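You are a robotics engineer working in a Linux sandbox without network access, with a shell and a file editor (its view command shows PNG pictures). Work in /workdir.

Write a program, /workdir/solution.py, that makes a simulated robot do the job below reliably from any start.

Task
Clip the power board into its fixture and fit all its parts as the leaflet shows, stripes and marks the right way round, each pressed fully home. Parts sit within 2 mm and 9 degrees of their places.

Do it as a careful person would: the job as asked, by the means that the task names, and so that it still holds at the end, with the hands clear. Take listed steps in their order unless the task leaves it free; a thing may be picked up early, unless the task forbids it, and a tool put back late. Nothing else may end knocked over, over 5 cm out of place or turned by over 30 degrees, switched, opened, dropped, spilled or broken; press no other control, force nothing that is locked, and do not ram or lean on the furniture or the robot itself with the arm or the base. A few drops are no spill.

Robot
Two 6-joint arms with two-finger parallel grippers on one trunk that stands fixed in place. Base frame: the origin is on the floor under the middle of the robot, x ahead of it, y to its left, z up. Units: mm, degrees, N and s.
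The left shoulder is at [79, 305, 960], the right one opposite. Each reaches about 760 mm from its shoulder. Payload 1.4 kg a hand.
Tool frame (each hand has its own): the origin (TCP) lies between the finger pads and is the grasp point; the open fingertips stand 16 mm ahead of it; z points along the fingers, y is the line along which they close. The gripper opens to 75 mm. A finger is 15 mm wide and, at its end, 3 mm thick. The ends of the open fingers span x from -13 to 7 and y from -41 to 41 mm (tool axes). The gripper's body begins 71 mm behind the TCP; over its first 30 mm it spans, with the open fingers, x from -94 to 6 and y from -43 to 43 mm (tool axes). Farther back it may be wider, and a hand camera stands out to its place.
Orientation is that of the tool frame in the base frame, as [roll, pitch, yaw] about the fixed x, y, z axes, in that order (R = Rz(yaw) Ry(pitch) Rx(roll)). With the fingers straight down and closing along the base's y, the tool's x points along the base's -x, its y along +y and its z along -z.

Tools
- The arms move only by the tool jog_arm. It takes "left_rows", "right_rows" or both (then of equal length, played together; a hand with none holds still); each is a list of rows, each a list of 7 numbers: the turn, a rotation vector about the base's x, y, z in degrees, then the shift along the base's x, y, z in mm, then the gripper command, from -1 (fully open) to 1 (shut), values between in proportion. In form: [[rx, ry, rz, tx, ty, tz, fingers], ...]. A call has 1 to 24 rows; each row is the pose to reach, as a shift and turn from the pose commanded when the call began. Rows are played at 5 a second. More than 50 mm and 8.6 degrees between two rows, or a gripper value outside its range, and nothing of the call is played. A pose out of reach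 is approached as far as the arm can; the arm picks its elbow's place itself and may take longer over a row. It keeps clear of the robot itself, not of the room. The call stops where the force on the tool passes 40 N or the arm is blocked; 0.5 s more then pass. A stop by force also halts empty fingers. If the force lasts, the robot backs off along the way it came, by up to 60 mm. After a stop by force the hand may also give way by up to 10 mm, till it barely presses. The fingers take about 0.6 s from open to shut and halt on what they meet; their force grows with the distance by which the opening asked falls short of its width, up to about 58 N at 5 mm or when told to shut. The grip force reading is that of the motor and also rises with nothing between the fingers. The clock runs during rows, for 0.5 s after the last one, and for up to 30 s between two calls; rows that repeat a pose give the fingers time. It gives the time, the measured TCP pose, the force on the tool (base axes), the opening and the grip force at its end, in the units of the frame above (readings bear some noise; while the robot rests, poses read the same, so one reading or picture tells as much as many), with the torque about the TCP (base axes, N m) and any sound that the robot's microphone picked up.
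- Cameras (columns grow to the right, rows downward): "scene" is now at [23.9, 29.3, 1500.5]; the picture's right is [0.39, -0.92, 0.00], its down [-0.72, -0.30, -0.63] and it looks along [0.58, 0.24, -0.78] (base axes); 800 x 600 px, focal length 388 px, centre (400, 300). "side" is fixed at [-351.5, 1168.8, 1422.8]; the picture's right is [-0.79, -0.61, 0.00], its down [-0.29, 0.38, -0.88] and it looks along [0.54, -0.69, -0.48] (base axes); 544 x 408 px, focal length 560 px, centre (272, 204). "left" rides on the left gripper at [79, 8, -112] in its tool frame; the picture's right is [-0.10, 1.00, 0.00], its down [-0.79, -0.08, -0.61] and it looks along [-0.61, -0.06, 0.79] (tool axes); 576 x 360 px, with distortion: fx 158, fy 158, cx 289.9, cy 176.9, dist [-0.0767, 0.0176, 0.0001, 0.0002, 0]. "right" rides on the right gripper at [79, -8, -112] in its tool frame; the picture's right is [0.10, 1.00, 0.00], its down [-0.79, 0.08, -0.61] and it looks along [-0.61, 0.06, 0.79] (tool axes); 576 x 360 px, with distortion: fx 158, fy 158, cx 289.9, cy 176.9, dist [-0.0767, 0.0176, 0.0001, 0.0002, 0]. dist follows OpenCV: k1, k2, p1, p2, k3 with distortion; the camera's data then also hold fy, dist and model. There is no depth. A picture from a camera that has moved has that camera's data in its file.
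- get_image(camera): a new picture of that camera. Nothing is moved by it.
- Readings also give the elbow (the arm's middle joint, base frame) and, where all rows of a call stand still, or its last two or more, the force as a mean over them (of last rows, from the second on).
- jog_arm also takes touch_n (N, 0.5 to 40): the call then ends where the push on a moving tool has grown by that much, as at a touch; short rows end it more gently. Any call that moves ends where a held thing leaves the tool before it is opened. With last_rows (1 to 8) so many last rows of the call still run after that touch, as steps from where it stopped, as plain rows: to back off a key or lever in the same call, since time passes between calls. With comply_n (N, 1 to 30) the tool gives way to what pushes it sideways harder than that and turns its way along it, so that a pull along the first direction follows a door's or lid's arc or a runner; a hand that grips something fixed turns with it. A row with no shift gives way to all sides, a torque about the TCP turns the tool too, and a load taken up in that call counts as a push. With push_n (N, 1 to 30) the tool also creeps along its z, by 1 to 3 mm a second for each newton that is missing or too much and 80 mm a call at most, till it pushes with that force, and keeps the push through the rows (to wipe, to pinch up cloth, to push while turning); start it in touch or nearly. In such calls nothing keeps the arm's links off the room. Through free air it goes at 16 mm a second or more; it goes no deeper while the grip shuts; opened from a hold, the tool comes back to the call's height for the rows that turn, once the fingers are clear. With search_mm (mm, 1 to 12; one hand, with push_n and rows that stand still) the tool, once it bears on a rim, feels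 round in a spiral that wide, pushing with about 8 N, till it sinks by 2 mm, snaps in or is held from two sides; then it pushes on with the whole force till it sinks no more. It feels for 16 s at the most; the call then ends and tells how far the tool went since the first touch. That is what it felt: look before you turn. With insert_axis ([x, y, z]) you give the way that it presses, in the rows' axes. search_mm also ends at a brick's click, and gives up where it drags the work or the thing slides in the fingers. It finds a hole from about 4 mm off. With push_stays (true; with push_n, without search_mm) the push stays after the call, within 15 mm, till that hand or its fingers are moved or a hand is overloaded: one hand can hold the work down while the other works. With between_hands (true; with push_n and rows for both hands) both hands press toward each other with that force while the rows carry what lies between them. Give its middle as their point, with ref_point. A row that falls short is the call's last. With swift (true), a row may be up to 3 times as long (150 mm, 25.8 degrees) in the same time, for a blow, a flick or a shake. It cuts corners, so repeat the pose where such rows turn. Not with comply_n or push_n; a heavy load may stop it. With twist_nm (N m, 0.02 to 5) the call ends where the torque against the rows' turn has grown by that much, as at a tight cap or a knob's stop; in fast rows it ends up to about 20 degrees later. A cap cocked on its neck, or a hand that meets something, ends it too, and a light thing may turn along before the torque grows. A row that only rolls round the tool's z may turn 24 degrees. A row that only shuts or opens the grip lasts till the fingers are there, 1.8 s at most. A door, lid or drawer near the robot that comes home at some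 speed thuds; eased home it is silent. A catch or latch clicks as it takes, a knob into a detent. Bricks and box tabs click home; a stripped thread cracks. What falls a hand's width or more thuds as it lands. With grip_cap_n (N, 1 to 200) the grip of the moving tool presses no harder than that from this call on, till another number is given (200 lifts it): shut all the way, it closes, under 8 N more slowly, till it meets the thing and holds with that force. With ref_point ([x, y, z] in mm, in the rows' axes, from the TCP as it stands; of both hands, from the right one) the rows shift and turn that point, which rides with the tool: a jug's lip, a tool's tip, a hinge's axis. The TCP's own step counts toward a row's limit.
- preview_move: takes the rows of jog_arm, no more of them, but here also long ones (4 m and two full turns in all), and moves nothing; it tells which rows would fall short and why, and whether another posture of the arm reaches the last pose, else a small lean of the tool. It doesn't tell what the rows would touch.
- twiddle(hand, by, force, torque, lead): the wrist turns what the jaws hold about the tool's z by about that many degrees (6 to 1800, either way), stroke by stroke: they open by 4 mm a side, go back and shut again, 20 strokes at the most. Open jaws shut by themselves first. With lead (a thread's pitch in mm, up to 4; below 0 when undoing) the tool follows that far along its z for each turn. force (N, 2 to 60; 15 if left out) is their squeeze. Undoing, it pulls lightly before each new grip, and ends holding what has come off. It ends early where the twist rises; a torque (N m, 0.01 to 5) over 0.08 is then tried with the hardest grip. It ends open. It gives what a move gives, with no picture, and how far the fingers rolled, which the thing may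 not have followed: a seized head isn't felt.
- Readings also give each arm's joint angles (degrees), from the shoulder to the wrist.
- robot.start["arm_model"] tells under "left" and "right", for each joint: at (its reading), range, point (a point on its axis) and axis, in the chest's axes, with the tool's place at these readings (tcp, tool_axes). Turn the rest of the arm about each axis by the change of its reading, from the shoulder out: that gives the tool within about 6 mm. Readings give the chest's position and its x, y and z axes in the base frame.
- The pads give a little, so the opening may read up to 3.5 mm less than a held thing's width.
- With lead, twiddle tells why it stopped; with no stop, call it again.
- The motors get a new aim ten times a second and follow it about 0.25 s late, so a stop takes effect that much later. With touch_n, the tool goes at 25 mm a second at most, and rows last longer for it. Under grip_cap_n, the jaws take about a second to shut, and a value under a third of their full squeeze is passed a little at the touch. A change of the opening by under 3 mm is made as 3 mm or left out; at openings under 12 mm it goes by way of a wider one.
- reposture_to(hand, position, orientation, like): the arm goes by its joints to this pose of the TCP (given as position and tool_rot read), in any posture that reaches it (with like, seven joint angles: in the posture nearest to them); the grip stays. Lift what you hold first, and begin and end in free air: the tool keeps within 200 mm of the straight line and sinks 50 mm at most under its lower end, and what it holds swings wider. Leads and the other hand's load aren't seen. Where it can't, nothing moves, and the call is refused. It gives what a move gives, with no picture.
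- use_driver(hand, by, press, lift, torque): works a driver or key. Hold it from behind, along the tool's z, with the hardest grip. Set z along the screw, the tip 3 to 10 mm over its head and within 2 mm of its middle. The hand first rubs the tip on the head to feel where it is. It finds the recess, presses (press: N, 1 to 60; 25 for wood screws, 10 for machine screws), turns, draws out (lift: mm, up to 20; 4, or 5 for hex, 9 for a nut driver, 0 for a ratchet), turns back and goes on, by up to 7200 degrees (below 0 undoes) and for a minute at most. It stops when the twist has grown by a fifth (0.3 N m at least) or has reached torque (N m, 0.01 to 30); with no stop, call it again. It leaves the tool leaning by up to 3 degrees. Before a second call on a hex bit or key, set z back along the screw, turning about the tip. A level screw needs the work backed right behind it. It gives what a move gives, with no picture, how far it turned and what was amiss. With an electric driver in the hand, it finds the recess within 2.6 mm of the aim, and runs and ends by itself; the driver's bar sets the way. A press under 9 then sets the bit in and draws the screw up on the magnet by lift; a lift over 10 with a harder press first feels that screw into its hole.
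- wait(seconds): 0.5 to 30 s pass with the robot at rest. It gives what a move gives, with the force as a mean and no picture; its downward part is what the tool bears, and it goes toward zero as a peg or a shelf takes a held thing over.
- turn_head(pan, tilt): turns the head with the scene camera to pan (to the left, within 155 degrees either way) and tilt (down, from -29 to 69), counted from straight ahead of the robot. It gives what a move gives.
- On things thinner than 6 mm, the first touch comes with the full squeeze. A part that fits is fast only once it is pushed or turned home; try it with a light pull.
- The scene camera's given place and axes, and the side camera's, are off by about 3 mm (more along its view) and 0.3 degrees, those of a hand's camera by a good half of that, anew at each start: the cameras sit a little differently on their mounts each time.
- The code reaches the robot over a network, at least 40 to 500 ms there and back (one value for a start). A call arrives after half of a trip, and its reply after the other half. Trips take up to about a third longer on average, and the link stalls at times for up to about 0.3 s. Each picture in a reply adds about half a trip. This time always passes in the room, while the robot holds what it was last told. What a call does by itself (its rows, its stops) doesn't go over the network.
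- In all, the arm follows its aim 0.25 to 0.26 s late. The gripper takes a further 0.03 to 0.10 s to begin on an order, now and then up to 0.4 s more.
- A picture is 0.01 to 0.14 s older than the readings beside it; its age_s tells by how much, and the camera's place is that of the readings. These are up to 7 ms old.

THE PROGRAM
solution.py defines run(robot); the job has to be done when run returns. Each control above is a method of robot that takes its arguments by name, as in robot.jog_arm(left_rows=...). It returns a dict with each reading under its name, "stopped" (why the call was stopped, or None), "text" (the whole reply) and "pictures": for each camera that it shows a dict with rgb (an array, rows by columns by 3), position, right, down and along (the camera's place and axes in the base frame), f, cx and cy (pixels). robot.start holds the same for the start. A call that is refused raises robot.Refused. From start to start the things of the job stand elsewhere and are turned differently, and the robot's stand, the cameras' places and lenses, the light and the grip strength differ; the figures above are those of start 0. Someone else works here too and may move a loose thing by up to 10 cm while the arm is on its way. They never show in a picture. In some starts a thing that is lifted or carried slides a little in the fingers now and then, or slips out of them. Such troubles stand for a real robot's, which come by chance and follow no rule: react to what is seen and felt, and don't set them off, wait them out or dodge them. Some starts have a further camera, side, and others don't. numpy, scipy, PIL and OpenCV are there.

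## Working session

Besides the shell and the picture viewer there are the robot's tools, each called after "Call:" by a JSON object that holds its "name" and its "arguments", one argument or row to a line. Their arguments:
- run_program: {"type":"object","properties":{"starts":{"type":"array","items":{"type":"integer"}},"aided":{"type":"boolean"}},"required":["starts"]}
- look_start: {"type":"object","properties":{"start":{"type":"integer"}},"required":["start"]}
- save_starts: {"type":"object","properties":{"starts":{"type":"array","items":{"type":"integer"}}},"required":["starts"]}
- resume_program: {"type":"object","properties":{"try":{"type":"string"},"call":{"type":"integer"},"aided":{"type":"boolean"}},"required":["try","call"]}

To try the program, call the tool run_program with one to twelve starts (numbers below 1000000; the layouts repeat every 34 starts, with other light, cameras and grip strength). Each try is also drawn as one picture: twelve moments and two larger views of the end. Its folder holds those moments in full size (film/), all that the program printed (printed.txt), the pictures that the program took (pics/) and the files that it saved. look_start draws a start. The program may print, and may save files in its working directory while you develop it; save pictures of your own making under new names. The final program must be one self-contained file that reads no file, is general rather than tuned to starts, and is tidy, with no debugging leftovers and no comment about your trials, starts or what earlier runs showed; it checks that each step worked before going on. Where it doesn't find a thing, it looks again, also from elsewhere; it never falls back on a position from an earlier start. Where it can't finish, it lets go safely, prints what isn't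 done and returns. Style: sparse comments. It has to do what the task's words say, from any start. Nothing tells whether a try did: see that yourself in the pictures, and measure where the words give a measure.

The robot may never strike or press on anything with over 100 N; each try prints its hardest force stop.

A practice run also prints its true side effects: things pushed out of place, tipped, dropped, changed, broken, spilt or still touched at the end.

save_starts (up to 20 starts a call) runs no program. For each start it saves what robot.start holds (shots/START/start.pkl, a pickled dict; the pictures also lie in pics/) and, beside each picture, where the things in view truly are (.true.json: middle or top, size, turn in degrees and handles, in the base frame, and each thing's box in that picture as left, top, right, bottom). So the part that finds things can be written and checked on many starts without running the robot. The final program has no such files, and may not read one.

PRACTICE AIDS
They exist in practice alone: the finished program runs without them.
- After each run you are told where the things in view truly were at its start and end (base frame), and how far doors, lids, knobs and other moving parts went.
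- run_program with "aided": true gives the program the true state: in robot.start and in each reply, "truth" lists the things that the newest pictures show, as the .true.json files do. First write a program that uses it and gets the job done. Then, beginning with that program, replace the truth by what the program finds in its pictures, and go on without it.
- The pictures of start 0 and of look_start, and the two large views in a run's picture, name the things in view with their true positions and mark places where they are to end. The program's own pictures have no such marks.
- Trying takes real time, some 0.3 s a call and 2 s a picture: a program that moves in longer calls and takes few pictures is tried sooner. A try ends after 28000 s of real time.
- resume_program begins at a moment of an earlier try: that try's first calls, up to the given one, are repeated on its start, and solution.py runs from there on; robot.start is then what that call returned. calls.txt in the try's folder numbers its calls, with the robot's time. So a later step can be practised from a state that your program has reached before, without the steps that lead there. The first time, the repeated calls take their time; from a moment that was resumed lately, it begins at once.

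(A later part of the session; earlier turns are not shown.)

```bash
cd /workdir && cat src/b_models.py && cat src/c_vision.py
```

```text
# ---------------------------------------------------------------- shapes of the things

# Typical colour of a face that looks up, and how far a face may depart from it.
PAINTS = {
    "white": ((190, 186, 180), 25), "black": ((34, 33, 35), 20), "metal": ((125, 125, 127), 70),
    "purple": ((62, 38, 118), 15), "brown": ((80, 46, 38), 15), "blue": ((40, 100, 175), 15),
    "green": ((50, 135, 68), 15), "orange": ((165, 80, 35), 15), "yellow": ((190, 165, 45), 15),
    "copper": ((125, 78, 45), 25), "core": ((45, 120, 72), 20), "alloy": ((130, 130, 133), 40),
    "resist": ((26, 82, 45), 25), "ink": ((170, 112, 142), 25), "brass": ((110, 90, 35), 30),
    "amber": ((200, 135, 50), 20), "frame": ((52, 50, 56), 30), "floor": ((85, 86, 86), 30),
    "rail": ((135, 135, 133), 50), "pink": ((175, 115, 130), 20), "lid": ((125, 128, 135), 40),
}
PAINT = {name: k for k, name in enumerate(PAINTS)}
COLOURS = np.array([c for c, _ in PAINTS.values()], np.float32)
LEEWAY = np.array([d for _, d in PAINTS.values()], np.float32)
CORNERS = np.array(list(itertools.product((-1, 1), repeat=3)), float)


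class Solid:
    """A box, or a cylinder along one of its axes."""

    def __init__(self, paint, x, y, z, axis=None):
        span = np.array([(-s, s) if np.isscalar(s) else s for s in (x, y, z)], float)
        self.paint, self.axis = PAINT[paint], axis
        self.centre, self.half = span.mean(1), np.abs(span[:, 1] - span[:, 0]) / 2
        self.corners = self.centre + CORNERS * self.half

    def outline(self):
        """Points whose hull is the solid."""
        if self.axis is None:
            return self.corners
        ring = [(math.cos(a), math.sin(a), end) for a in rad(np.arange(0, 360, 15)) for end in (-1, 1)]
        return self.centre + np.roll(ring, self.axis + 1, 1) * self.half


def near(c, r):
    return c - r, c + r


def post(paint, x, y, r, z):
    return Solid(paint, near(x, r), near(y, r), z, 2)


class Model:
    """Solids in a thing's own frame; marks(points, normals, paints) recolours spots on them."""

    def __init__(self, solids, marks=None, ink=None):
        self.solids, self.marks, self.ink = solids, marks, ink
        corners = np.concatenate([s.corners for s in solids])
        self.box = Solid("black", *zip(corners.min(0), corners.max(0)))

    @cached_property
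    def hull(self):
        points = np.concatenate([s.outline() for s in self.solids])
        return points[ConvexHull(points).vertices]

    @cached_property
    def middle(self):
        return np.average([s.centre for s in self.solids], 0, [s.half.prod() for s in self.solids])

    @cached_property
    def rests(self):
        """The ways in which the thing can lie or stand on a level, as poses with its middle over the origin."""
        faces, downs = ConvexHull(self.hull).equations, [-UP]
        for face in faces[np.argsort(-faces[:, :3] @ self.middle - faces[:, 3])]:
            foot = self.middle - face[:3] * (face[:3] @ self.middle + face[3])
            if (faces[:, :3] @ foot + faces[:, 3]).max() < 0.01 and max(d @ face[:3] for d in downs) < math.cos(rad(40)):
                downs.append(face[:3])
        turns = [rx(math.pi) if d[2] > 0.999 else rotation(unit(np.cross(d, -UP)) * math.acos(-d[2])) for d in downs]
        return [pose(R, [*-(R @ self.middle)[:2], -(self.hull @ R[2]).min()]) for R in turns]


def mark(paints, where, paint):
    paints[where] = PAINT[paint]


PIN = 5.0


def pins(places):
    return [post("metal", x, y, 0.55, (-PIN + 0.3, 0)) for x, y in places]


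def capacitor(paint, r, height, pitch):
    def marks(P, N, paints):
        top = N[:, 2] > 0.9
        mark(paints, top & (np.hypot(P[:, 0], P[:, 1]) < r - 1.2), "lid")
        mark(paints, top & (P[:, 0] < -0.45 * r), "white")
        mark(paints, (P[:, 0] < -0.86 * r) & (np.abs(N[:, 2]) < 0.5), "white")
    return Model([post(paint, 0, 0, r, (0, height))] + pins([(-pitch / 2, 0), (pitch / 2, 0)]), marks)


def terminal(paint, ways):
    xs = 10.0 * (np.arange(ways) - (ways - 1) / 2)

    def marks(P, N, paints):
        off = np.abs(P[:, :1] - xs).min(1)
        mark(paints, (N[:, 2] > 0.9) & (np.hypot(off, P[:, 1]) < 3.2) & (P[:, 2] < 18.2), "black")
        mark(paints, (N[:, 1] < -0.9) & (off < 2.8) & (np.abs(P[:, 2] - 6.5) < 3.2), "black")
    screws = [post("metal", x, 0, 2.2, (17, 18.6)) for x in xs]
    return Model([Solid(paint, 5 * ways, 7, (0, 18))] + screws + pins([(x, 0) for x in xs]), marks)


def header():
    def marks(P, N, paints):
        mark(paints, (N[:, 2] > 0.9) & (np.abs(P[:, 0]) < 4.4) & (np.abs(P[:, 1]) < 10.4), "black")
    return Model([Solid("white", 6, 12, (0, 15)), Solid("white", (6, 8), 4, (7, 14))] + pins([(0, -6), (0, 6)]), marks)


def relay():
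    def marks(P, N, paints):
        top = (N[:, 2] > 0.9) & (np.abs(P[:, 1]) < 5.7)
        mark(paints, top & (np.abs(P[:, 0] + 11.5) < 2), "white")
        mark(paints, top & (np.abs(P[:, 0] - 2.5) < 8.5) & (np.abs(P[:, 1]) < 1.6) & (P[:, 0] % 1 < 0.45), "white")
    return Model([Solid("blue", 14.5, 6.5, (0, 20.5))] + pins([(-10, -3.75), (-10, 3.75), (10, 0)]), marks)


def choke():
    def marks(P, N, paints):
        ring = paints == PAINT["copper"]
        r = np.hypot(P[:, 0], P[:, 2] - 15)
        mark(paints, ring & (np.abs(P[:, 0]) < 0.36 * r), "core")
        mark(paints, ring & (r < 4), "black")
    return Model([Solid("white", 13, 9, (0, 2.5)), Solid("copper", 12.5, 7, near(15, 12.5), 1),
                  Solid("white", 0.7, 7.8, (2.5, 28))] + pins(itertools.product((-9, 9), (-6, 6))), marks)


def transformer():
    def marks(P, N, paints):
        top = (N[:, 2] > 0.9) & (P[:, 2] > 32)
        mark(paints, top & (np.abs(P[:, 0]) < 17) & (np.abs(P[:, 1]) < 4.5), "yellow")
        mark(paints, top & (np.hypot(P[:, 0] + 17.5, P[:, 1] + 3) < 2.4), "white")
        mark(paints, (N[:, 1] < -0.9) & (np.abs(P[:, 0]) < 9) & (np.abs(P[:, 2] - 16) < 4.5), "white")
    z = (5, 27)
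    coil = [Solid("yellow", 15, 11, z), Solid("yellow", 9, 17, z)]
    coil += [post("yellow", x, y, 6, z) for x in (-9, 9) for y in (-11, 11)]
    legs = pins([(-12, -13), (12, -13), (-12, 13), (0, 13), (12, 13)])
    return Model([Solid("black", 21, 6, (0, 32.5)), Solid("black", 17, 17.5, (0, 3))] + coil + legs, marks)


def regulator():
    fins = [Solid("alloy", near(x, 0.8), (-4, 11.5), (0, 39)) for x in np.linspace(-16.2, 16.2, 7)]
    device = [Solid("black", 8, (-11.5, -6.5), (6, 26))]
    legs = pins([(-14, 3.8), (14, 3.8), (-5, -9.4), (0, -9.4), (5, -9.4)])
    return Model([Solid("alloy", 17, (-6.5, -3), (0, 39))] + fins + device + legs)


def fuse():
    def marks(P, N, paints):
        mark(paints, np.abs(P[:, 0]) > 9.5, "metal")
    return Model([Solid("white", 19, 5.1, 5.1, 0)], marks)


INK_STEP = 0.25
HOLDER = np.array([-16.0, -7.0])


def silkscreen():
    """How much white there is on the board, as a picture."""
    k = 4 / INK_STEP
    img = np.zeros((int(130 * k), int(200 * k)), np.uint8)

    def at(x, y):
        return round((x + 100) * k), round((65 - y) * k)

    def disc(x, y, r, value=255, start=0, end=360):
        cv2.ellipse(img, at(x, y), (round(r * k),) * 2, 0, start, end, value, -1)

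    def patch(x, y, w, h, value=255):
        cv2.rectangle(img, at(x - w / 2, y - h / 2), at(x + w / 2, y + h / 2), value, -1)

    def text(words, x, y, w, h):
        sheet = np.zeros((90, 60 * len(words)), np.uint8)
        cv2.putText(sheet, words, (10, 70), cv2.FONT_HERSHEY_SIMPLEX, 2, 255, 8)
        u, v, du, dv = cv2.boundingRect(sheet)
        (a, b), (c, d) = at(x - w / 2, y + h / 2), at(x + w / 2, y - h / 2)
        img[b:d, a:c] = cv2.resize(sheet[v:v + dv, u:u + du], (c - a, d - b), interpolation=cv2.INTER_AREA)

    for slot in SLOTS:
        kind, (x, y) = KINDS[slot.kind], slot.place
        w, h = kind.outline
        if kind.round:
            disc(x, y, w / 2 + 0.3)
            disc(x, y, w / 2 - 0.3, 0)
            disc(x, y, w / 2, 255, 90 + slot.turn, 270 + slot.turn)
        elif w:
            patch(x, y, w + 0.6, h + 0.6)
            patch(x, y, w - 0.6, h - 0.6, 0)
        if slot.kind == "relay":
            patch(x - w / 2 + 1.4, y, 2.8, h)
        for hole in slot.holes():
            disc(*hole, 2.4, 170)
            disc(*hole, 1.15, 0)
    patch(91, -7, 3.2, 8.2)
    disc(-5, 31, 2.2)
    for x in (-92, 92):
        disc(x, -58, 3.6, 170)
        disc(x, -58, 2.2, 0)
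    cv2.fillConvexPoly(img, np.array([at(-97, 62), at(-85, 62), at(-97, 50)]), 235)
    for words, x, y, w in (("C1", -68, 52, 8.6), ("C2", -32, 52, 8.8), ("U2", 70, 52.2, 8.8), ("L1", -66.2, 6.8, 8),
                           ("C3", 31.8, 5.8, 8.8), ("C4", 56.9, 5.8, 9), ("J3", 82, 9.6, 8.2), ("F1", -16, -19, 8),
                           ("J1", -64.2, -34.2, 7.8), ("K1", -20, -34.6, 8.8), ("K2", 19, -34.6, 9), ("J2", 64, -34.2, 8),
                           ("PWR-48", -10.9, -60, 22), ("REV B", 12.3, -60, 17.4)):
        text(words, x, y, w, 5 if len(words) == 2 else 4)
    img = cv2.resize(img, None, fx=0.25, fy=0.25, interpolation=cv2.INTER_AREA)
    return cv2.GaussianBlur(img.astype(np.float32) / 255, (0, 0), 0.8)


def board_model():
    x, y = HOLDER
    holder = [Solid("black", near(x, 22), near(y, 8), (0, 7))]
    holder += [Solid("black", near(x + s * 21, 1), near(y, 4), (7, 14)) for s in (-1, 1)]
    holder += [Solid("brass", near(x + s * 14, 3.5), near(y + t * 5.6, 0.6), (7, 19)) for s in (-1, 1) for t in (-1, 1)]
    return Model([Solid("resist", 100, 65, (-1.6, 0))] + holder, ink=silkscreen())


def fixture_model():
    def marks(P, N, paints):
        x, y = P[:, 0], P[:, 1]
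        top = (N[:, 2] > 0.9) & (np.abs(P[:, 2]) < 0.1)
        mark(paints, top & (x > -117.8) & (y - 82 > 1.3 * (x + 103.3)), "yellow")
        mark(paints, top & (np.abs(x - 1.5) < 48) & (np.abs(y + 74) < 2.6), "lid")
        screw = np.hypot(np.abs(np.abs(x) - 80) - 40, np.abs(y) - 86) < 1.6
        mark(paints, screw & (N[:, 2] > 0.9), "black")
    solids = [Solid("floor", 100, 65, (-12, -10.3))]
    for s in (-1, 1):
        solids += [Solid("frame", (s * 100.5, s * 130), 90, (-12, 0)), Solid("frame", 100.5, (s * 65.5, s * 90), (-12, 0)),
                   Solid("frame", (s * 95, s * 100.5), 65.5, (-12, -1.8)), Solid("frame", 95, (s * 60, s * 65.5), (-12, -1.8)),
                   Solid("frame", (s * 86, s * 95), (-60, -52), (-12, -1.8)), post("metal", s * 92, -58, 1.6, (-2, 1.5)),
                   Solid("rail", 130, (s * 82, s * 90), (0, 4))]
        solids += [Solid("floor", (s * 130, s * 146), near(y, 10), (-12, -9)) for y in (-60, 60)]
    return Model(solids, marks)


def clip_model():
    return Model([Solid("amber", (-7.5, 15.3), 4.9, (0.3, 3.4)), Solid("amber", (-6.5, 14.4), 2.1, (3.4, 15.5)),
                  post("metal", 0, 0, 2, (15, 16))])


@dataclass
class Kind:
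    model: Model
    outline: tuple
    round: bool = False


@dataclass
class Slot:
    kind: str
    place: tuple
    turn: int = 0

    def holes(self):
        legs = [s.centre for s in KINDS[self.kind].model.solids if s.centre[2] < -1]
        return [(rz(rad(self.turn)) @ c)[:2] + self.place for c in legs]


KINDS = {
    "header": Kind(header(), (14, 25.6)),
    "fuse": Kind(fuse(), (0, 0)),
    "choke": Kind(choke(), (27.8, 19.6)),
    "small capacitor": Kind(capacitor("purple", 8, 25, 7.5), (18, 18), True),
    "relay": Kind(relay(), (31, 14.8)),
    "four-way terminal": Kind(terminal("orange", 4), (41.8, 15.6)),
    "three-way terminal": Kind(terminal("green", 3), (32, 15.6)),
    "transformer": Kind(transformer(), (43.6, 36.8)),
    "regulator": Kind(regulator(), (35.8, 26)),
    "large capacitor": Kind(capacitor("brown", 12.5, 40.5, 10), (26.8, 26.8), True),
}
SLOTS = [
    Slot("header", (82, -7)), Slot("fuse", tuple(HOLDER)),
    Slot("choke", (-66, -7)), Slot("small capacitor", (32, -7)), Slot("small capacitor", (57, -7), 180),
    Slot("relay", (-20, -46)), Slot("relay", (19, -46)),
    Slot("four-way terminal", (64, -46)), Slot("three-way terminal", (-64, -46)),
    Slot("transformer", (20, 35)),
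    Slot("regulator", (70, 35)), Slot("large capacitor", (-32, 35)), Slot("large capacitor", (-68, 35)),
]
BOARD, FIXTURE, CLIP = board_model(), fixture_model(), clip_model()


# ---------------------------------------------------------------- seeing: draw a model, compare it with a picture

def blur(img, sigma):
    return cv2.GaussianBlur(img, (0, 0), sigma).reshape(img.shape)


def grow(mask, n):
    return cv2.dilate(mask.astype(np.uint8), cv2.getStructuringElement(cv2.MORPH_ELLIPSE, (2 * n + 1,) * 2)) > 0


def fill_in(img, known, sigma=1.5):
    """Spreads the known pixels of a picture over the rest."""
    w = known.astype(np.float32)[..., None]
    total, weight = 1e-6 * (img * w).sum((0, 1)) / max(w.sum(), 1), 1e-6
    for s, share in ((sigma, 1.0), (3 * sigma, 0.003)):
        total, weight = total + share * blur(img * w, s), weight + share * blur(w, s)
    return np.where(w > 0, img, total / weight).astype(np.float32)


class Lens:
    def __init__(self, data):
        self.f, self.centre = data["f"], np.array([data["cx"], data["cy"]]) - 0.5
        self.dist = list(data.get("dist", [0.0] * 5))
        self.height, self.width = data["rgb"].shape[:2]
        self.softness = 1.0
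        grid = np.stack(np.meshgrid(np.arange(-1, self.width + 1), np.arange(-1, self.height + 1)), -1).astype(float)
        xy = (grid - self.centre) / self.f
        for _ in range(25 if any(self.dist) else 0):
            xy += 0.7 * (grid - self.pixels(xy)) / self.f
        self.slopes = xy.astype(np.float32)

    def pixels(self, xy):
        k1, k2, p1, p2 = self.dist[:4]
        x, y = xy[..., 0], xy[..., 1]
        r2 = x * x + y * y
        scale = 1 + r2 * (k1 + k2 * r2) + 2 * (p1 * y + p2 * x)
        return np.stack([x * scale + p2 * r2, y * scale + p1 * r2], -1) * self.f + self.centre

    def project(self, P):
        return self.pixels(np.clip(P[..., :2] / np.maximum(P[..., 2:], 1.0), -4, 4))

    def rays(self, box, fine=1):
        u0, v0, u1, v1 = box
        xy = self.slopes[v0:v1 + 2, u0:u1 + 2]
        if fine > 1:
            xy = cv2.resize(xy, None, fx=fine, fy=fine, interpolation=cv2.INTER_LINEAR)
        xy = xy[fine:-fine, fine:-fine]
        return np.dstack([xy, np.ones(xy.shape[:2], np.float32)])

    def window(self, T, solid, pad):
        """The pixels that a solid may cover, with its frame T given in the camera's."""
        P = apply(T, solid.corners)
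        if P[:, 2].max() < 5:
            return 0, 0, 0, 0
        if solid.half.max() > 15:
            P = (P[:, None, None] + (P[None, :, None] - P[:, None, None]) * np.linspace(0, 0.5, 5)[:, None]).reshape(-1, 3)
        uv = self.project(P)
        size = (self.width, self.height)
        lo, hi = np.clip(np.floor(uv.min(0)) - pad, 0, size), np.clip(np.ceil(uv.max(0)) + pad + 1, 0, size)
        return int(lo[0]), int(lo[1]), int(hi[0]), int(hi[1])


@dataclass
class Picture:
    lens: Lens
    rgb: np.ndarray
    camera: np.ndarray
    hidden: np.ndarray = None
    others: list = field(default_factory=list)

    def project(self, P):
        return self.lens.project(apply(inv(self.camera), P))

    def ray(self, u, v):
        at = np.full((1, 1, 2), (u + 1, v + 1), np.float32)
        return self.camera[:3, :3] @ [*cv2.remap(self.lens.slopes, at, None, cv2.INTER_LINEAR, borderMode=cv2.BORDER_REPLICATE)[0, 0], 1]

    def on_level(self, u, v, z):
        d = self.ray(u, v)
        return self.camera[:3, 3] + d * (z - self.camera[2, 3]) / d[2]


def cast(lens, model, T, box, fine=1):
    """Depth, paint and normal for each ray in a window; T is the model's frame in the camera's."""
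    eye = inv(T)[:3, 3].astype(np.float32)
    rays = lens.rays(box, fine) @ T[:3, :3].astype(np.float32)
    D = np.ascontiguousarray(np.moveaxis(rays, 2, 0))
    D[np.abs(D) < 1e-6] = 1e-6
    depth = np.full(D.shape[1:], np.inf, np.float32)
    which = np.zeros(D.shape[1:], np.int16)
    for k, solid in enumerate(model.solids):
        u0, v0, u1, v1 = lens.window(T, solid, 1) if depth.size > 6000 else box
        cut = np.s_[max(v0 - box[1], 0) * fine:max(v1 - box[1], 0) * fine, max(u0 - box[0], 0) * fine:max(u1 - box[0], 0) * fine]
        d, o, half = D[(slice(None),) + cut], (eye - solid.centre).astype(np.float32), solid.half.astype(np.float32)
        enter, leave = np.float32(1), depth[cut]
        for a in range(3) if solid.axis is None else (solid.axis,):
            mid, reach = -o[a] / d[a], half[a] / np.abs(d[a])
            enter, leave = np.maximum(enter, mid - reach), np.minimum(leave, mid + reach)
        if solid.axis is not None:
            a, b = (solid.axis + 1) % 3, (solid.axis + 2) % 3
            dd = d[a] * d[a] + d[b] * d[b]
            mid = -(o[a] * d[a] + o[b] * d[b]) / dd
            reach = np.sqrt(np.maximum(half[a] ** 2 * dd - (o[a] * d[b] - o[b] * d[a]) ** 2, 0)) / dd
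            enter, leave = np.maximum(enter, mid - reach), np.minimum(leave, mid + reach)
        hit = enter < leave
        depth[cut][hit], which[cut][hit] = enter[hit], k
    return depth, which, rays, eye


class Drawing:
    """A model as a camera would see it, split into layers of one paint and one direction each."""

    def __init__(self, lens, model, T, box, fine=2):
        depth, which, rays, eye = cast(lens, model, T, box, fine)
        h, w = depth.shape[0] // fine, depth.shape[1] // fine
        v, u = np.nonzero(np.isfinite(depth))
        k, t = which[v, u], depth[v, u]
        P = eye + rays[v, u] * t[:, None]
        centres, halves, axes, paints = (np.array([getattr(s, n) for s in model.solids], float)[k]
                                         for n in ("centre", "half", "axis", "paint"))
        rel = P - centres
        face = np.argmax(np.abs(rel) - halves, 1)
        N = np.eye(3)[face] * np.sign(rel)
        along = np.arange(3) == axes[:, None]
        curved = along.any(1) & (((np.abs(rel) - halves) * along).sum(1) < -0.01)
        N[curved] = (rel / halves * ~along)[curved]
        paints = paints.astype(int)
        if model.marks:
            model.marks(P, N, paints)
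        cell = (v // fine) * w + u // fine
        cells, groups, shares = np.repeat(cell, 3), (6 * paints[:, None] + 2 * np.arange(3) + (N < 0)).ravel(), (N * N).ravel()
        used = shares > 1e-3
        cells, groups, shares = cells[used], groups[used], shares[used]
        if model.ink is not None:
            top = (paints == PAINT["resist"]) & (N[:, 2] > 0.9)
            col, row = (P[top, 0] + 100) / INK_STEP, (65 - P[top, 1]) / INK_STEP
            ink = model.ink[np.clip(row.astype(int), 0, model.ink.shape[0] - 1), np.clip(col.astype(int), 0, model.ink.shape[1] - 1)]
            cells, groups, shares = np.r_[cells, cell[top]], np.r_[groups, np.full(len(ink), 6 * PAINT["ink"] + 4)], np.r_[shares, ink]
        present = np.bincount(groups, minlength=1) > 0
        self.groups = np.flatnonzero(present)
        n = max(len(self.groups), 1)
        layers = np.bincount(cells * n + (np.cumsum(present) - 1)[groups], shares, h * w * n) / fine ** 2
        self.layers = layers.reshape(h, w, n).astype(np.float32)
        count = np.bincount(cell, minlength=h * w).reshape(h, w)
        self.cover = (count / fine ** 2).astype(np.float32)
        self.depth = (np.bincount(cell, t, h * w).reshape(h, w) / np.maximum(count, 1)).astype(np.float32)

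    def colours(self, up):
        """Expected colour of each layer, lit from above; up is that direction in the model's frame."""
        facing = up[self.groups % 6 // 2] * (1 - 2 * (self.groups % 2))
        return COLOURS[self.groups // 6] * (0.68 + 0.32 * facing)[:, None].astype(np.float32)


def covered(picture, box, depth):
    """Pixels of a window in which something else stands before the given depth."""
    u0, v0, u1, v1 = box
    mask = np.zeros(depth.shape, bool) if picture.hidden is None else picture.hidden[v0:v1, u0:u1].copy()
    for model, T in picture.others:
        T = inv(picture.camera) @ T
        a0, b0, a1, b1 = picture.lens.window(T, model.box, 1)
        a0, b0, a1, b1 = max(a0, u0), max(b0, v0), min(a1, u1), min(b1, v1)
        if a0 < a1 and b0 < b1:
            cut = np.s_[b0 - v0:b1 - v0, a0 - u0:a1 - u0]
            mask[cut] |= cast(picture.lens, model, T, (a0, b0, a1, b1))[0] < depth[cut]
    return mask


def band(img, weight, scale, wide):
    """What is left of a picture between a fine and a wide blur, from the pixels that count."""
    def mean(s):
        return blur(img * weight, s) / (blur(weight, s) + 1e-4)
    return (mean(scale) if scale > 0.3 else img) - mean(wide)


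def slope(img, axis):
    return cv2.Sobel(img, -1, 1 - axis, axis, ksize=1, scale=0.5).reshape(img.shape)


class Comparison:
    """A drawing laid over a picture, with its colours adapted to the light."""

    def __init__(self, picture, model, T, scale, fine=2):
        self.lens, self.T = picture.lens, inv(picture.camera) @ T
        self.box = u0, v0, u1, v1 = self.lens.window(self.T, model.box, int(6 + 4 * scale))
        self.count = 0
        if u1 - u0 < 8 or v1 - v0 < 8:
            return
        drawing = Drawing(self.lens, model, self.T, self.box, fine)
        inside = drawing.cover > 0
        if inside.sum() < 10:
            return
        self.seen = seen = picture.rgb[v0:v1, u0:u1].astype(np.float32)
        depth = fill_in(drawing.depth[..., None], inside)[..., 0]
        free = ~grow(covered(picture, self.box, depth), 2)
        soft = self.lens.softness
        ground = fill_in(seen, free & ~grow(inside, int(round(1 + soft + 1.5 * scale))), 1.5 + scale)
        layers, cover = blur(drawing.layers, soft), blur(drawing.cover, soft)[..., None]
        behind = ground * (1 - cover)
        region = free & (cover[..., 0] > 0.02)
        self.visible = (free & inside).sum() / inside.sum()
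        if region.sum() < 10:
            return
        A, b, usual = layers[region], (seen - behind)[region], drawing.colours(T[2, :3])
        guess = A @ usual
        usual *= np.clip((guess * b).sum() / (guess * guess).sum(), 0.5, 1.7)
        tie = (25 / LEEWAY[drawing.groups // 6]) ** 2 + (0.02 + 0.7 * scale ** 2) * (A * A).sum(0)
        self.tints = np.linalg.solve(A.T @ A + np.diag(tie), A.T @ b + tie[:, None] * usual).astype(np.float32)
        self.drawn = behind + layers @ self.tints
        self.expected = behind + layers @ usual
        self.free, self.region, self.ground, self.groups = free, region, ground, drawing.groups

        weight, wide = free.astype(np.float32)[..., None], 2.2 + 2 * scale
        self.target, source = band(seen, weight, scale, wide), band(self.drawn, weight, scale, wide)
        own = layers @ self.tints
        gx, gy = (band(slope(own, k) - ground * slope(cover, k), weight, scale, wide) for k in (0, 1))
        strength = (gx * gx + gy * gy).sum(2)
        use = grow(inside, int(2 + scale)) & ~grow(~free, 1)
        use[:2], use[-2:], use[:, :2], use[:, -2:] = False, False, False, False
        self.use = use
        if scale > 1.5:
            use = use & (np.add(*np.indices(use.shape)) % 2 == 0) & (np.arange(u1 - u0) % int(scale) == 0)
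        if use.sum() > 3000:
            use = use & (strength > np.partition(strength[use], -3000)[-3000])
        v, u = np.nonzero(use)
        self.count = len(u)
        self.points = apply(inv(self.T), self.lens.rays(self.box)[v, u] * depth[v, u, None])
        self.source, self.slope = source[v, u], np.stack([gx[v, u], gy[v, u]], -1)
        self.whole = source

    def sample(self, T):
        uv = (self.lens.project(apply(T, self.points)) - self.box[:2]).astype(np.float32)
        return cv2.remap(self.target, uv[None, :, 0], uv[None, :, 1], cv2.INTER_CUBIC, borderMode=cv2.BORDER_REPLICATE)[0]

    def refine(self, prior, information, rounds=5):
        """Moves the model to fit; prior is its expected frame in the camera's."""
        T = self.T
        base = self.lens.project(apply(T, self.points))
        steps = np.r_[[0.05] * 3, [0.001] * 3]
        flow = np.stack([self.lens.project(apply(T @ twist(d), self.points)) - base for d in np.diag(steps)], -1) / steps
        J = np.einsum("ncu,nup->ncp", self.slope, flow)
        contrast = (self.slope ** 2).sum((1, 2))
        level = 0.5 * np.percentile(contrast, 80) + 4
        for _ in range(rounds):
            r = self.sample(T) - self.source
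            miss = (r * r).sum(1)
            w = 1 / (contrast + level) / (1 + miss / (2.5 * np.median(miss) + 0.3 * contrast + 10))
            w *= min(1.0, 600 / len(w)) ** 0.5 / 0.6
            Jw = (J * w[:, None, None]).reshape(-1, 6)
            H = Jw.T @ J.reshape(-1, 6)
            step = -np.linalg.solve(H + information, Jw.T @ r.ravel() + information @ untwist(inv(prior) @ T))
            T = T @ twist(step)
        seen = self.sample(T)
        self.match = (seen * self.source).sum() / math.sqrt((seen * seen).sum() * (self.source ** 2).sum() + 1e-6)
        seen, source = squash(seen[None]), squash(self.source[None])
        self.gain = (2 * seen * source - source * source).sum()
        return T, H


@dataclass
class Estimate:
    T: np.ndarray
    cov: np.ndarray
    match: float = 0.0
    last: Comparison = None


def fit(picture, model, T, cov, scales=(1.5, 0.7, 0, 0), start=None):
    """The pose of a model that best explains a picture, given a pose T that is known with covariance cov."""
    information, prior = np.linalg.inv(cov), inv(picture.camera) @ T
    result = Estimate(T if start is None else start, cov)
    for scale in scales:
        comparison = Comparison(picture, model, result.T, scale, 1 if scale > 1 else 2)
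        if comparison.count < 12:
            return Estimate(T, cov)
        found, H = comparison.refine(prior, information)
        result = Estimate(picture.camera @ found, np.linalg.inv(H + information), comparison.match, comparison)
    return result


def squash(img):
    return img / np.sqrt((img * img).sum(2, keepdims=True) + 150)


class Search:
    """Tries many poses of a thing around one place in a picture."""

    def __init__(self, picture, place, size, reach):
        self.picture, self.lens = picture, picture.lens
        centre = apply(inv(picture.camera), place)
        self.box = u0, v0, u1, v1 = self.lens.window(pose(None, centre), Solid("black", *[size + reach] * 2, size / 3), 6)
        self.usable = min(u1 - u0, v1 - v0) > 16
        if not self.usable:
            return
        per_mm = self.lens.f / centre[2]
        self.scale = np.clip(0.05 * size * per_mm, 0.4, 4)
        self.reach = int(reach * per_mm) + 1
        seen = picture.rgb[v0:v1, u0:u1].astype(np.float32)
        free = ~grow(covered(picture, self.box, np.full(seen.shape[:2], centre[2] - size)), 1)
        self.ground = np.median(seen[free] if free.any() else seen.reshape(-1, 3), 0)
        free = free.astype(np.float32)[..., None]
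        self.wide = 2.2 + 2 * self.scale
        pad = ((self.reach + 200,) * 2,) * 2
        self.target = np.pad(squash(band(seen, free, self.scale, self.wide)) * free, pad + ((0, 0),))
        self.free = np.pad(free[..., 0], pad)

    def score(self, model, T):
        """How much of the picture the model explains near T, and the pose shifted along the level to where it does."""
        C = inv(self.picture.camera) @ T
        box = u0, v0, u1, v1 = self.lens.window(C, model.box, int(self.wide))
        a, b = u0 - self.box[0] + 200, v0 - self.box[1] + 200
        cut = np.s_[b:b + v1 - v0 + 2 * self.reach, a:a + u1 - u0 + 2 * self.reach]
        if min(u1 - u0, v1 - v0) < 6 or min(a, b) < 0 or self.free[cut].shape != (v1 - v0 + 2 * self.reach, u1 - u0 + 2 * self.reach):
            return -1e9, T
        drawing = Drawing(self.lens, model, C, box, 1)
        if not len(drawing.groups):
            return -1e9, T
        drawn = drawing.layers @ drawing.colours(T[2, :3]) - drawing.cover[..., None] * self.ground
        template = squash(blur(drawn, math.hypot(self.scale, self.lens.softness)) - blur(drawn, self.wide)).astype(np.float32)
        template *= grow(drawing.cover > 0, 2)[..., None]
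        gain = 2 * cv2.matchTemplate(self.target[cut], template, cv2.TM_CCORR)
        gain -= 0.8 * cv2.matchTemplate(self.free[cut], (template * template).sum(2), cv2.TM_CCORR)
        _, best, _, (du, dv) = cv2.minMaxLoc(gain)
        middle = apply(T, model.middle)
        uv = self.picture.project(middle) + (du - self.reach, dv - self.reach)
        return best, shifted(T, self.picture.on_level(*uv, middle[2]) - middle)

    def best(self, model, poses, keep):
        """The best poses that differ from each other."""
        found = []
        for gain, T in sorted((self.score(model, T) for T in poses) if self.usable else [], key=lambda g: -g[0]):
            if gain > 0 and len(found) < keep and all(angle(T, other) > 35 for _, other in found):
                found.append((gain, T))
        return found


def lying(model, place, level):
    """Poses of a thing at rest on a level."""
    return [pose(rz(yaw), [*place[:2], level]) @ rest for rest in model.rests for yaw in rad(np.arange(0, 360, 20))]
```

```bash
cd /workdir && cat dev.py vz.py build.py t7.py t8.py t10.py tab.py
```

```text
import numpy as np,time,json,pickle,math
from kin import *
np.set_printoptions(precision=2,suppress=True,linewidth=200)
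def pose(r,h): return T_(RR(r[h+'_tool_rot']),r[h+'_position'])
class Bot:
    def __init__(s,robot):
        s.r=robot; s.last=robot.start; s.cmd={h:pose(s.last,h) for h in SIDE}; s.g={h:-1 for h in SIDE}; s.shots=[]
    def T(s,h): return pose(s.last,h)
    def q(s,h): return ik(h,s.T(h))
    def rows(s,h,Ts,**kw):
        T0=s.cmd[h]
        rows=[[*map(float,Rot.from_matrix(T[:3,:3]@T0[:3,:3].T).as_rotvec(degrees=True)),*map(float,T[:3,3]-T0[:3,3]),s.g[h]] for T in Ts]
        s.last=s.r.jog_arm(**{h+'_rows':rows},**kw); s.cmd[h]=Ts[-1]
        s.ok=True
        if 'now the measured one' in s.last['text'] or 'out of reach' in s.last['text']: s.cmd[h]=s.T(h); s.ok=False
        extra=[l for l in s.last['text'].split('\n') if l.split(':')[0] not in s.r.start and 'joints allow' not in l and 'stops so far' not in l and 'mean force' not in l]
        if extra: print('  TXT',extra)
        return s.last
    def line(s,h,T,step=35,hold=0,**kw):
        T0=s.cmd[h]; rv=Rot.from_matrix(T[:3,:3]@T0[:3,:3].T).as_rotvec(); d=T[:3,3]-T0[:3,3]
        n=int(max(1,np.ceil(np.linalg.norm(d)/step),np.ceil(np.degrees(np.linalg.norm(rv))/8)))
        Ts=[T_(Rot.from_rotvec(rv*k/n).as_matrix()@T0[:3,:3],T0[:3,3]+d*k/n) for k in range(1,n+1)]+[T]*hold
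        for k in range(0,len(Ts),24): r=s.rows(h,Ts[k:k+24],**kw)
        return r
    def joint(s,h,T,hold=0):
        q0=ik(h,s.cmd[h]); q1=ik(h,T); assert margin(q1)>0,('unreachable',T[:3,3],margin(q1))
        for n in range(1,100):
            Ts=[fkq(h,q0+(q1-q0)*k/n) for k in range(n+1)]
            if all(np.linalg.norm(a[:3,3]-b[:3,3])<45 and Rot.from_matrix(a[:3,:3].T@b[:3,:3]).magnitude()<.14 for a,b in zip(Ts,Ts[1:])): break
        Ts=Ts[1:]+[T]*hold
        for k in range(0,len(Ts),24):
            r=s.rows(h,Ts[k:k+24])
            if not s.ok: break
        return r
    def err(s,h): return np.degrees(ik(h,s.cmd[h])-s.q(h))
    def shot(s,cam,tag=''):
        r=s.r.get_image(camera=cam); p=dict(r['pictures'][cam]); p.update(cam=cam,tag=tag,truth=r.get('truth'),read={k:v for k,v in s.last.items() if k not in('pictures','text','truth')}); s.shots.append(p); return p
    def save(s): pickle.dump(s.shots,open('shots.pkl','wb'))

def camtool(h,cam,yaw,lean,roll=0):
    R=tool(yaw,lean,roll); return T_(R,np.array(cam)-R@[79,8*SIDE[h],-112])
def rowsfor(T0,Ts,g): return [[*map(float,Rot.from_matrix(T[:3,:3]@T0[:3,:3].T).as_rotvec(degrees=True)),*map(float,T[:3,3]-T0[:3,3]),g] for T in Ts]

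CL={'front left swing clip':(-109,-28),'front right swing clip':(109,-28),'back left swing clip':(-109,28),'back right swing clip':(109,28)}
def things(t):
    if isinstance(t,dict): return t['things'] if 'things' in t else [x for v in t.values() for x in things(v)]
    return t
def fixture_from(tr):
    c={t['name']:np.array(t['pivot']) for t in tr if 'pivot' in t}
    A=np.array([CL[k] for k in c],float);B=np.array([c[k][:2] for k in c]);a,bb=A-A.mean(0),B-B.mean(0)
    th=math.atan2((a[:,0]*bb[:,1]-a[:,1]*bb[:,0]).sum(),(a*bb).sum());f=B.mean(0)-rz(th)[:2,:2]@A.mean(0)
    return T_(rz(th),[*f,752]),len(c)
from lib import *
import pickle,time
from mont import mont
np.set_printoptions(precision=2,suppress=True,linewidth=200)
_L={}
def pic(p,soft=None):
    key=(p['f'],p['rgb'].shape)
    if key not in _L: _L[key]=Lens(p)
    R=np.stack([p['right'],p['down'],p['along']],1);u,_,v=np.linalg.svd(R)
    P=Picture(_L[key],p['rgb'],pose(u@v,p['position']))
    if soft: P.lens.softness=soft
    if 'dist' in p:
        P.hidden=np.zeros(p['rgb'].shape[:2],np.uint8); cv2.fillPoly(P.hidden,[np.array([(288,150),(335,215),(385,245),(380,290),(345,360),(230,360),(200,290),(205,245),(240,215)])],1); P.hidden=P.hidden>0
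    return P
def show(c,size=220,flip=True,gam=.8):
    ims=[c.seen,np.where(c.free[...,None],c.drawn,0),128+2*(c.seen-c.drawn)*c.free[...,None]]
    k=size/max(c.seen.shape[:2]); ims=[(255*(i.clip(0,255)/255)**(gam if n<2 else 1)).astype(np.uint8) for n,i in enumerate(ims)]
    return [cv2.resize(i[::-1,::-1,::-1] if flip else i[...,::-1],None,fx=k,fy=k,interpolation=cv2.INTER_CUBIC) for i in ims]
def shots(run): return pickle.load(open(f'/workdir/runs/{run}/shots.pkl','rb'))
def big(p,box=None,k=3,gam=.6,grid=20):
    i=(255*(p['rgb'][::-1,::-1,::-1]/255)**gam).astype(np.uint8)
    u0,v0,u1,v1=box or (0,0,i.shape[1],i.shape[0])
    i=cv2.resize(i[v0:v1,u0:u1],None,fx=k,fy=k,interpolation=cv2.INTER_CUBIC)
    return i
def rpose(r,h): return pose(Rotation.from_euler('xyz',r[h+'_tool_rot'],degrees=True).as_matrix(),r[h+'_position'])
def plane(P,T,ur,vr,k=5,gam=.55,grid=10):
    "picture P on the xy plane of frame T"
    u=np.arange(ur[0],ur[1],1/k);v=np.arange(vr[1],vr[0],-1/k);U,V=np.meshgrid(u,v)
    m=P.project(apply(T,np.stack([U,V,0*U],-1))).astype(np.float32)
    i=cv2.remap(P.rgb[...,::-1],m[...,0],m[...,1],cv2.INTER_CUBIC); i=(255*(i/255)**gam).astype(np.uint8)
    if grid:
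        for a in range(-300,300,grid):
            for b in range(-300,300,grid):
                c=(int((a-ur[0])*k),int((vr[1]-b)*k)); cv2.circle(i,c,3 if a%50==0 and b%50==0 else 1,(0,0,255) if a and b else (0,255,255),-1)
    return i
import glob,sys
s=''.join(open(f).read() for f in sorted(glob.glob('/workdir/src/*.py')))
open('/workdir/lib.py','w').write(s)
if len(sys.argv)>1: open('/workdir/solution.py','w').write(s)
from vz import *
from scipy.optimize import least_squares
D=pickle.load(open('cal.pkl','rb'))
for h in SIDE:
    m=[inv(o['tool'])@o['cam'] for o in D if o['h']==h]; print(h,np.mean([untwist(inv(mount(h))@x) for x in m],0)*[1,1,1,57,57,57],np.std([untwist(inv(mount(h))@x) for x in m],0)*[1,1,1,57,57,57]); print(np.round(np.mean(m,0),4).tolist())
def jac(h,q):
    L=links(h,q);s=SIDE[h]
    ax=[np.array([0,0,-s]),L[0][:3,1],L[1][:3,1],L[2][:3,1],-s*L[3][:3,0],-s*L[4][:3,2]]
    pt=[np.array([60,s*300,960.]),L[0][:3,3],L[1][:3,3],L[2][:3,3],L[3][:3,3],L[3][:3,3]]
    return L,np.array(ax),np.array(pt)
def grav(h,q):
    L,ax,pt=jac(h,q)
    ms=[(1,1.2,apply(L[0],[0,0,132])),(2,1.0,apply(L[1],[-50,0,120])),(3,.45,apply(L[2],[0,0,55])),(4,.4,apply(L[3],[0,0,35])),(5,.6,apply(L[4],[-40,0,-85]))]
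    return np.array([sum(ax[j]@np.cross(p-pt[j],[0,0,-9.81*m]) for k,m,p in ms if k>=j)/1000 for j in range(6)])
if __name__=='__main__':
 for r in (22,7,12):
  for h in SIDE:
    O=[o for o in D if o['r']==r and o['h']==h and o['match']>.55 and o['tag'][0]=='cal']
    for o in O: o['q']=inverse(h,o['tool']); o['g']=grav(h,o['q']); o['m']=inv(o['tool'])@o['cam']; o['b']=np.tanh(deg(o['tag'][2]-o['q'])/.2); o['W']=np.linalg.cholesky(np.linalg.inv(o['cov']*4+spread(.3,.1))).T
    for name,sd in (('offs',[3]*6+[0]*12),('+grav',[3]*6+[2]*6+[0]*6),('+back',[3]*6+[2]*6+[1]*6)):
        sd=np.array(sd,float)
        def errs(x):
            F=O[0]['F']@twist([x[24],x[25],0,0,0,rad(x[26])]);M=twist(np.r_[x[18:21]*1.7,rad(x[21:24]*.2)]);y=x[:18]*sd
            return np.array([untwist(inv(inv(o['cam'])@o['T'])@inv(forward(h,o['q']+rad(y[:6]+y[6:12]*o['g']+y[12:]*o['b']))@o['m']@M)@F) for o in O])
        def res(x): return np.r_[np.concatenate([o['W']@e for o,e in zip(O,errs(x))]),x]
        s=least_squares(res,np.zeros(27),loss='cauchy',f_scale=2,max_nfev=25);e=errs(s.x)*[1,1,1,57,57,57]
        print(r,h,len(O),name,round(s.cost),'mad',np.median(np.abs(e),0)*1.48,'|',(s.x[:18]*sd)[sd>0],s.x[18:])
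from t7 import *
for r in (22,7,12):
  for h in SIDE:
    O=[o for o in D if o['r']==r and o['h']==h and o['match']>.6 and o['tag'][0]=='cal']
    for o in O:
        o['q']=inverse(h,o['tool']); o['g']=grav(h,o['q']); o['m']=inv(o['tool'])@o['cam']; o['b']=np.tanh(deg(o['tag'][2]-o['q'])/.2); o['W']=np.linalg.cholesky(np.linalg.inv(o['cov']*4+spread(.3,.1))).T
    qm=np.mean([o['q'] for o in O],0)
    for name,rot,gain,quad in (('plain',0,0,0),('rot',2,0,0),('gain',0,.7,0),('all',2,.7,.5)):
        sd=np.array([2]*6+[15]*3+[rot]*3+[2]*3+[.2]*3+[gain]*6+[quad]*6,float)
        def errs(x):
            y=x*sd;F=O[0]['F'];M=twist(np.r_[y[12:15],rad(y[15:18])]);out=[];c=pose(None,[450,0,760]);B=c@twist(np.r_[y[6:9],rad(y[9:12])])@inv(c)
            for o in O:
                d=o['q']-qm
                q=o['q']+rad(y[:6]+np.array([0,.06,.03,.4,.3,.3])*o['g']-np.array([.19,.06,.02,.02,.05,.07])*o['b']+y[18:24]*d+y[24:30]*d*d)
                out.append(untwist(inv(inv(o['cam'])@o['T'])@inv(B@forward(h,q)@M@o['m'])@F))
            return np.array(out)
        def res(x): return np.r_[np.concatenate([o['W']@e for o,e in zip(O,errs(x))]),x]
        s=least_squares(res,np.zeros(30),max_nfev=4,loss='soft_l1',f_scale=4)
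        s=least_squares(res,s.x,loss='cauchy',f_scale=2,max_nfev=10);e=errs(s.x)*[1,1,1,57,57,57]
        print(r,h,len(O),name,round(s.cost),'mad',np.median(np.abs(e),0)*1.48,'|',(s.x*sd)[sd>0].round(1))
from vz import *
import sys
NAME={'signal header':'header','cartridge fuse':'fuse','ring choke':'choke','board relay':'relay','finned regulator':'regulator'}
def views(kind,runs=('006_start22','006_start25','006_start14')):
    for run in runs:
        for k,p in enumerate(shots(run)):
            if isinstance(p['tag'],tuple) and NAME.get(p['tag'][0],p['tag'][0])==kind: yield run,k,p
def find(P,M,c,keep=4):
    level=c[2]
    S=Search(P,c,norm(M.box.half),22)
    H=[]
    for T in lying(M,c,0): H.append(shifted(T,[0,0,c[2]-apply(T,M.box.centre)[2]]))
    out=[]
    for g,T in S.best(M,H,keep):
        e=fit(P,M,T,spread((6,6,6),(6,6,12),pose(T[:3,:3].T,M.middle)),(1.2,.7,0,0))
        if e.last: out.append((e.last.gain,g,e))
    return sorted(out,key=lambda o:-o[0])
if __name__=='__main__':
  for k,K in KINDS.items(): print(k,len(K.model.rests),[int(deg(math.acos(T[2,2]))) for T in K.model.rests])
  ims=[]
  for kind in sys.argv[1:]:
    M=KINDS[kind].model;V=list(views(kind,('006_start22','006_start25')))
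    V=sorted(V,key=lambda v:norm(v[2]['position']-v[2]['tag'][1]))[:6]
    for run,k,p in V:
        P=pic(p,.7);c=np.array(p['tag'][1]);t=time.time();o=find(P,M,c)
        print(kind,run,k,int(norm(p['position']-c)),[(int(a),int(g),round(e.match,2)) for a,g,e in o],round(time.time()-t,2))
        if o: ims+=show(o[0][2].last,240)[:2]
  mont(ims,'v/a.png',8)
import json,glob,sys,pickle
def truth(s):
    T={}
    for c in ['scene','left','right','side']:
        try: d=json.load(open(f'shots/{s}/pics/000_{c}.true.json'))
        except: continue
        for t in d['things']:
            T.setdefault((t['name'],tuple(t.get('centre',t.get('top',[])))),t)
    return list(T.values())
if __name__=='__main__':
  for s in map(int,sys.argv[1:]):
    d=pickle.load(open(f'shots/{s}/start.pkl','rb'))
    print('==',s,list(d['pictures']),d['chest position'],d['head pan, tilt'],d['pictures']['scene']['f'],d['pictures']['scene']['rgb'].shape,d['pictures']['scene']['position'], d['pictures']['left']['f'],d['pictures']['left']['rgb'].shape)
    for t in sorted(truth(s),key=lambda t:t['name']):
        print('  ',t['name'],{k:v for k,v in t.items() if k not in('name','box')})
```

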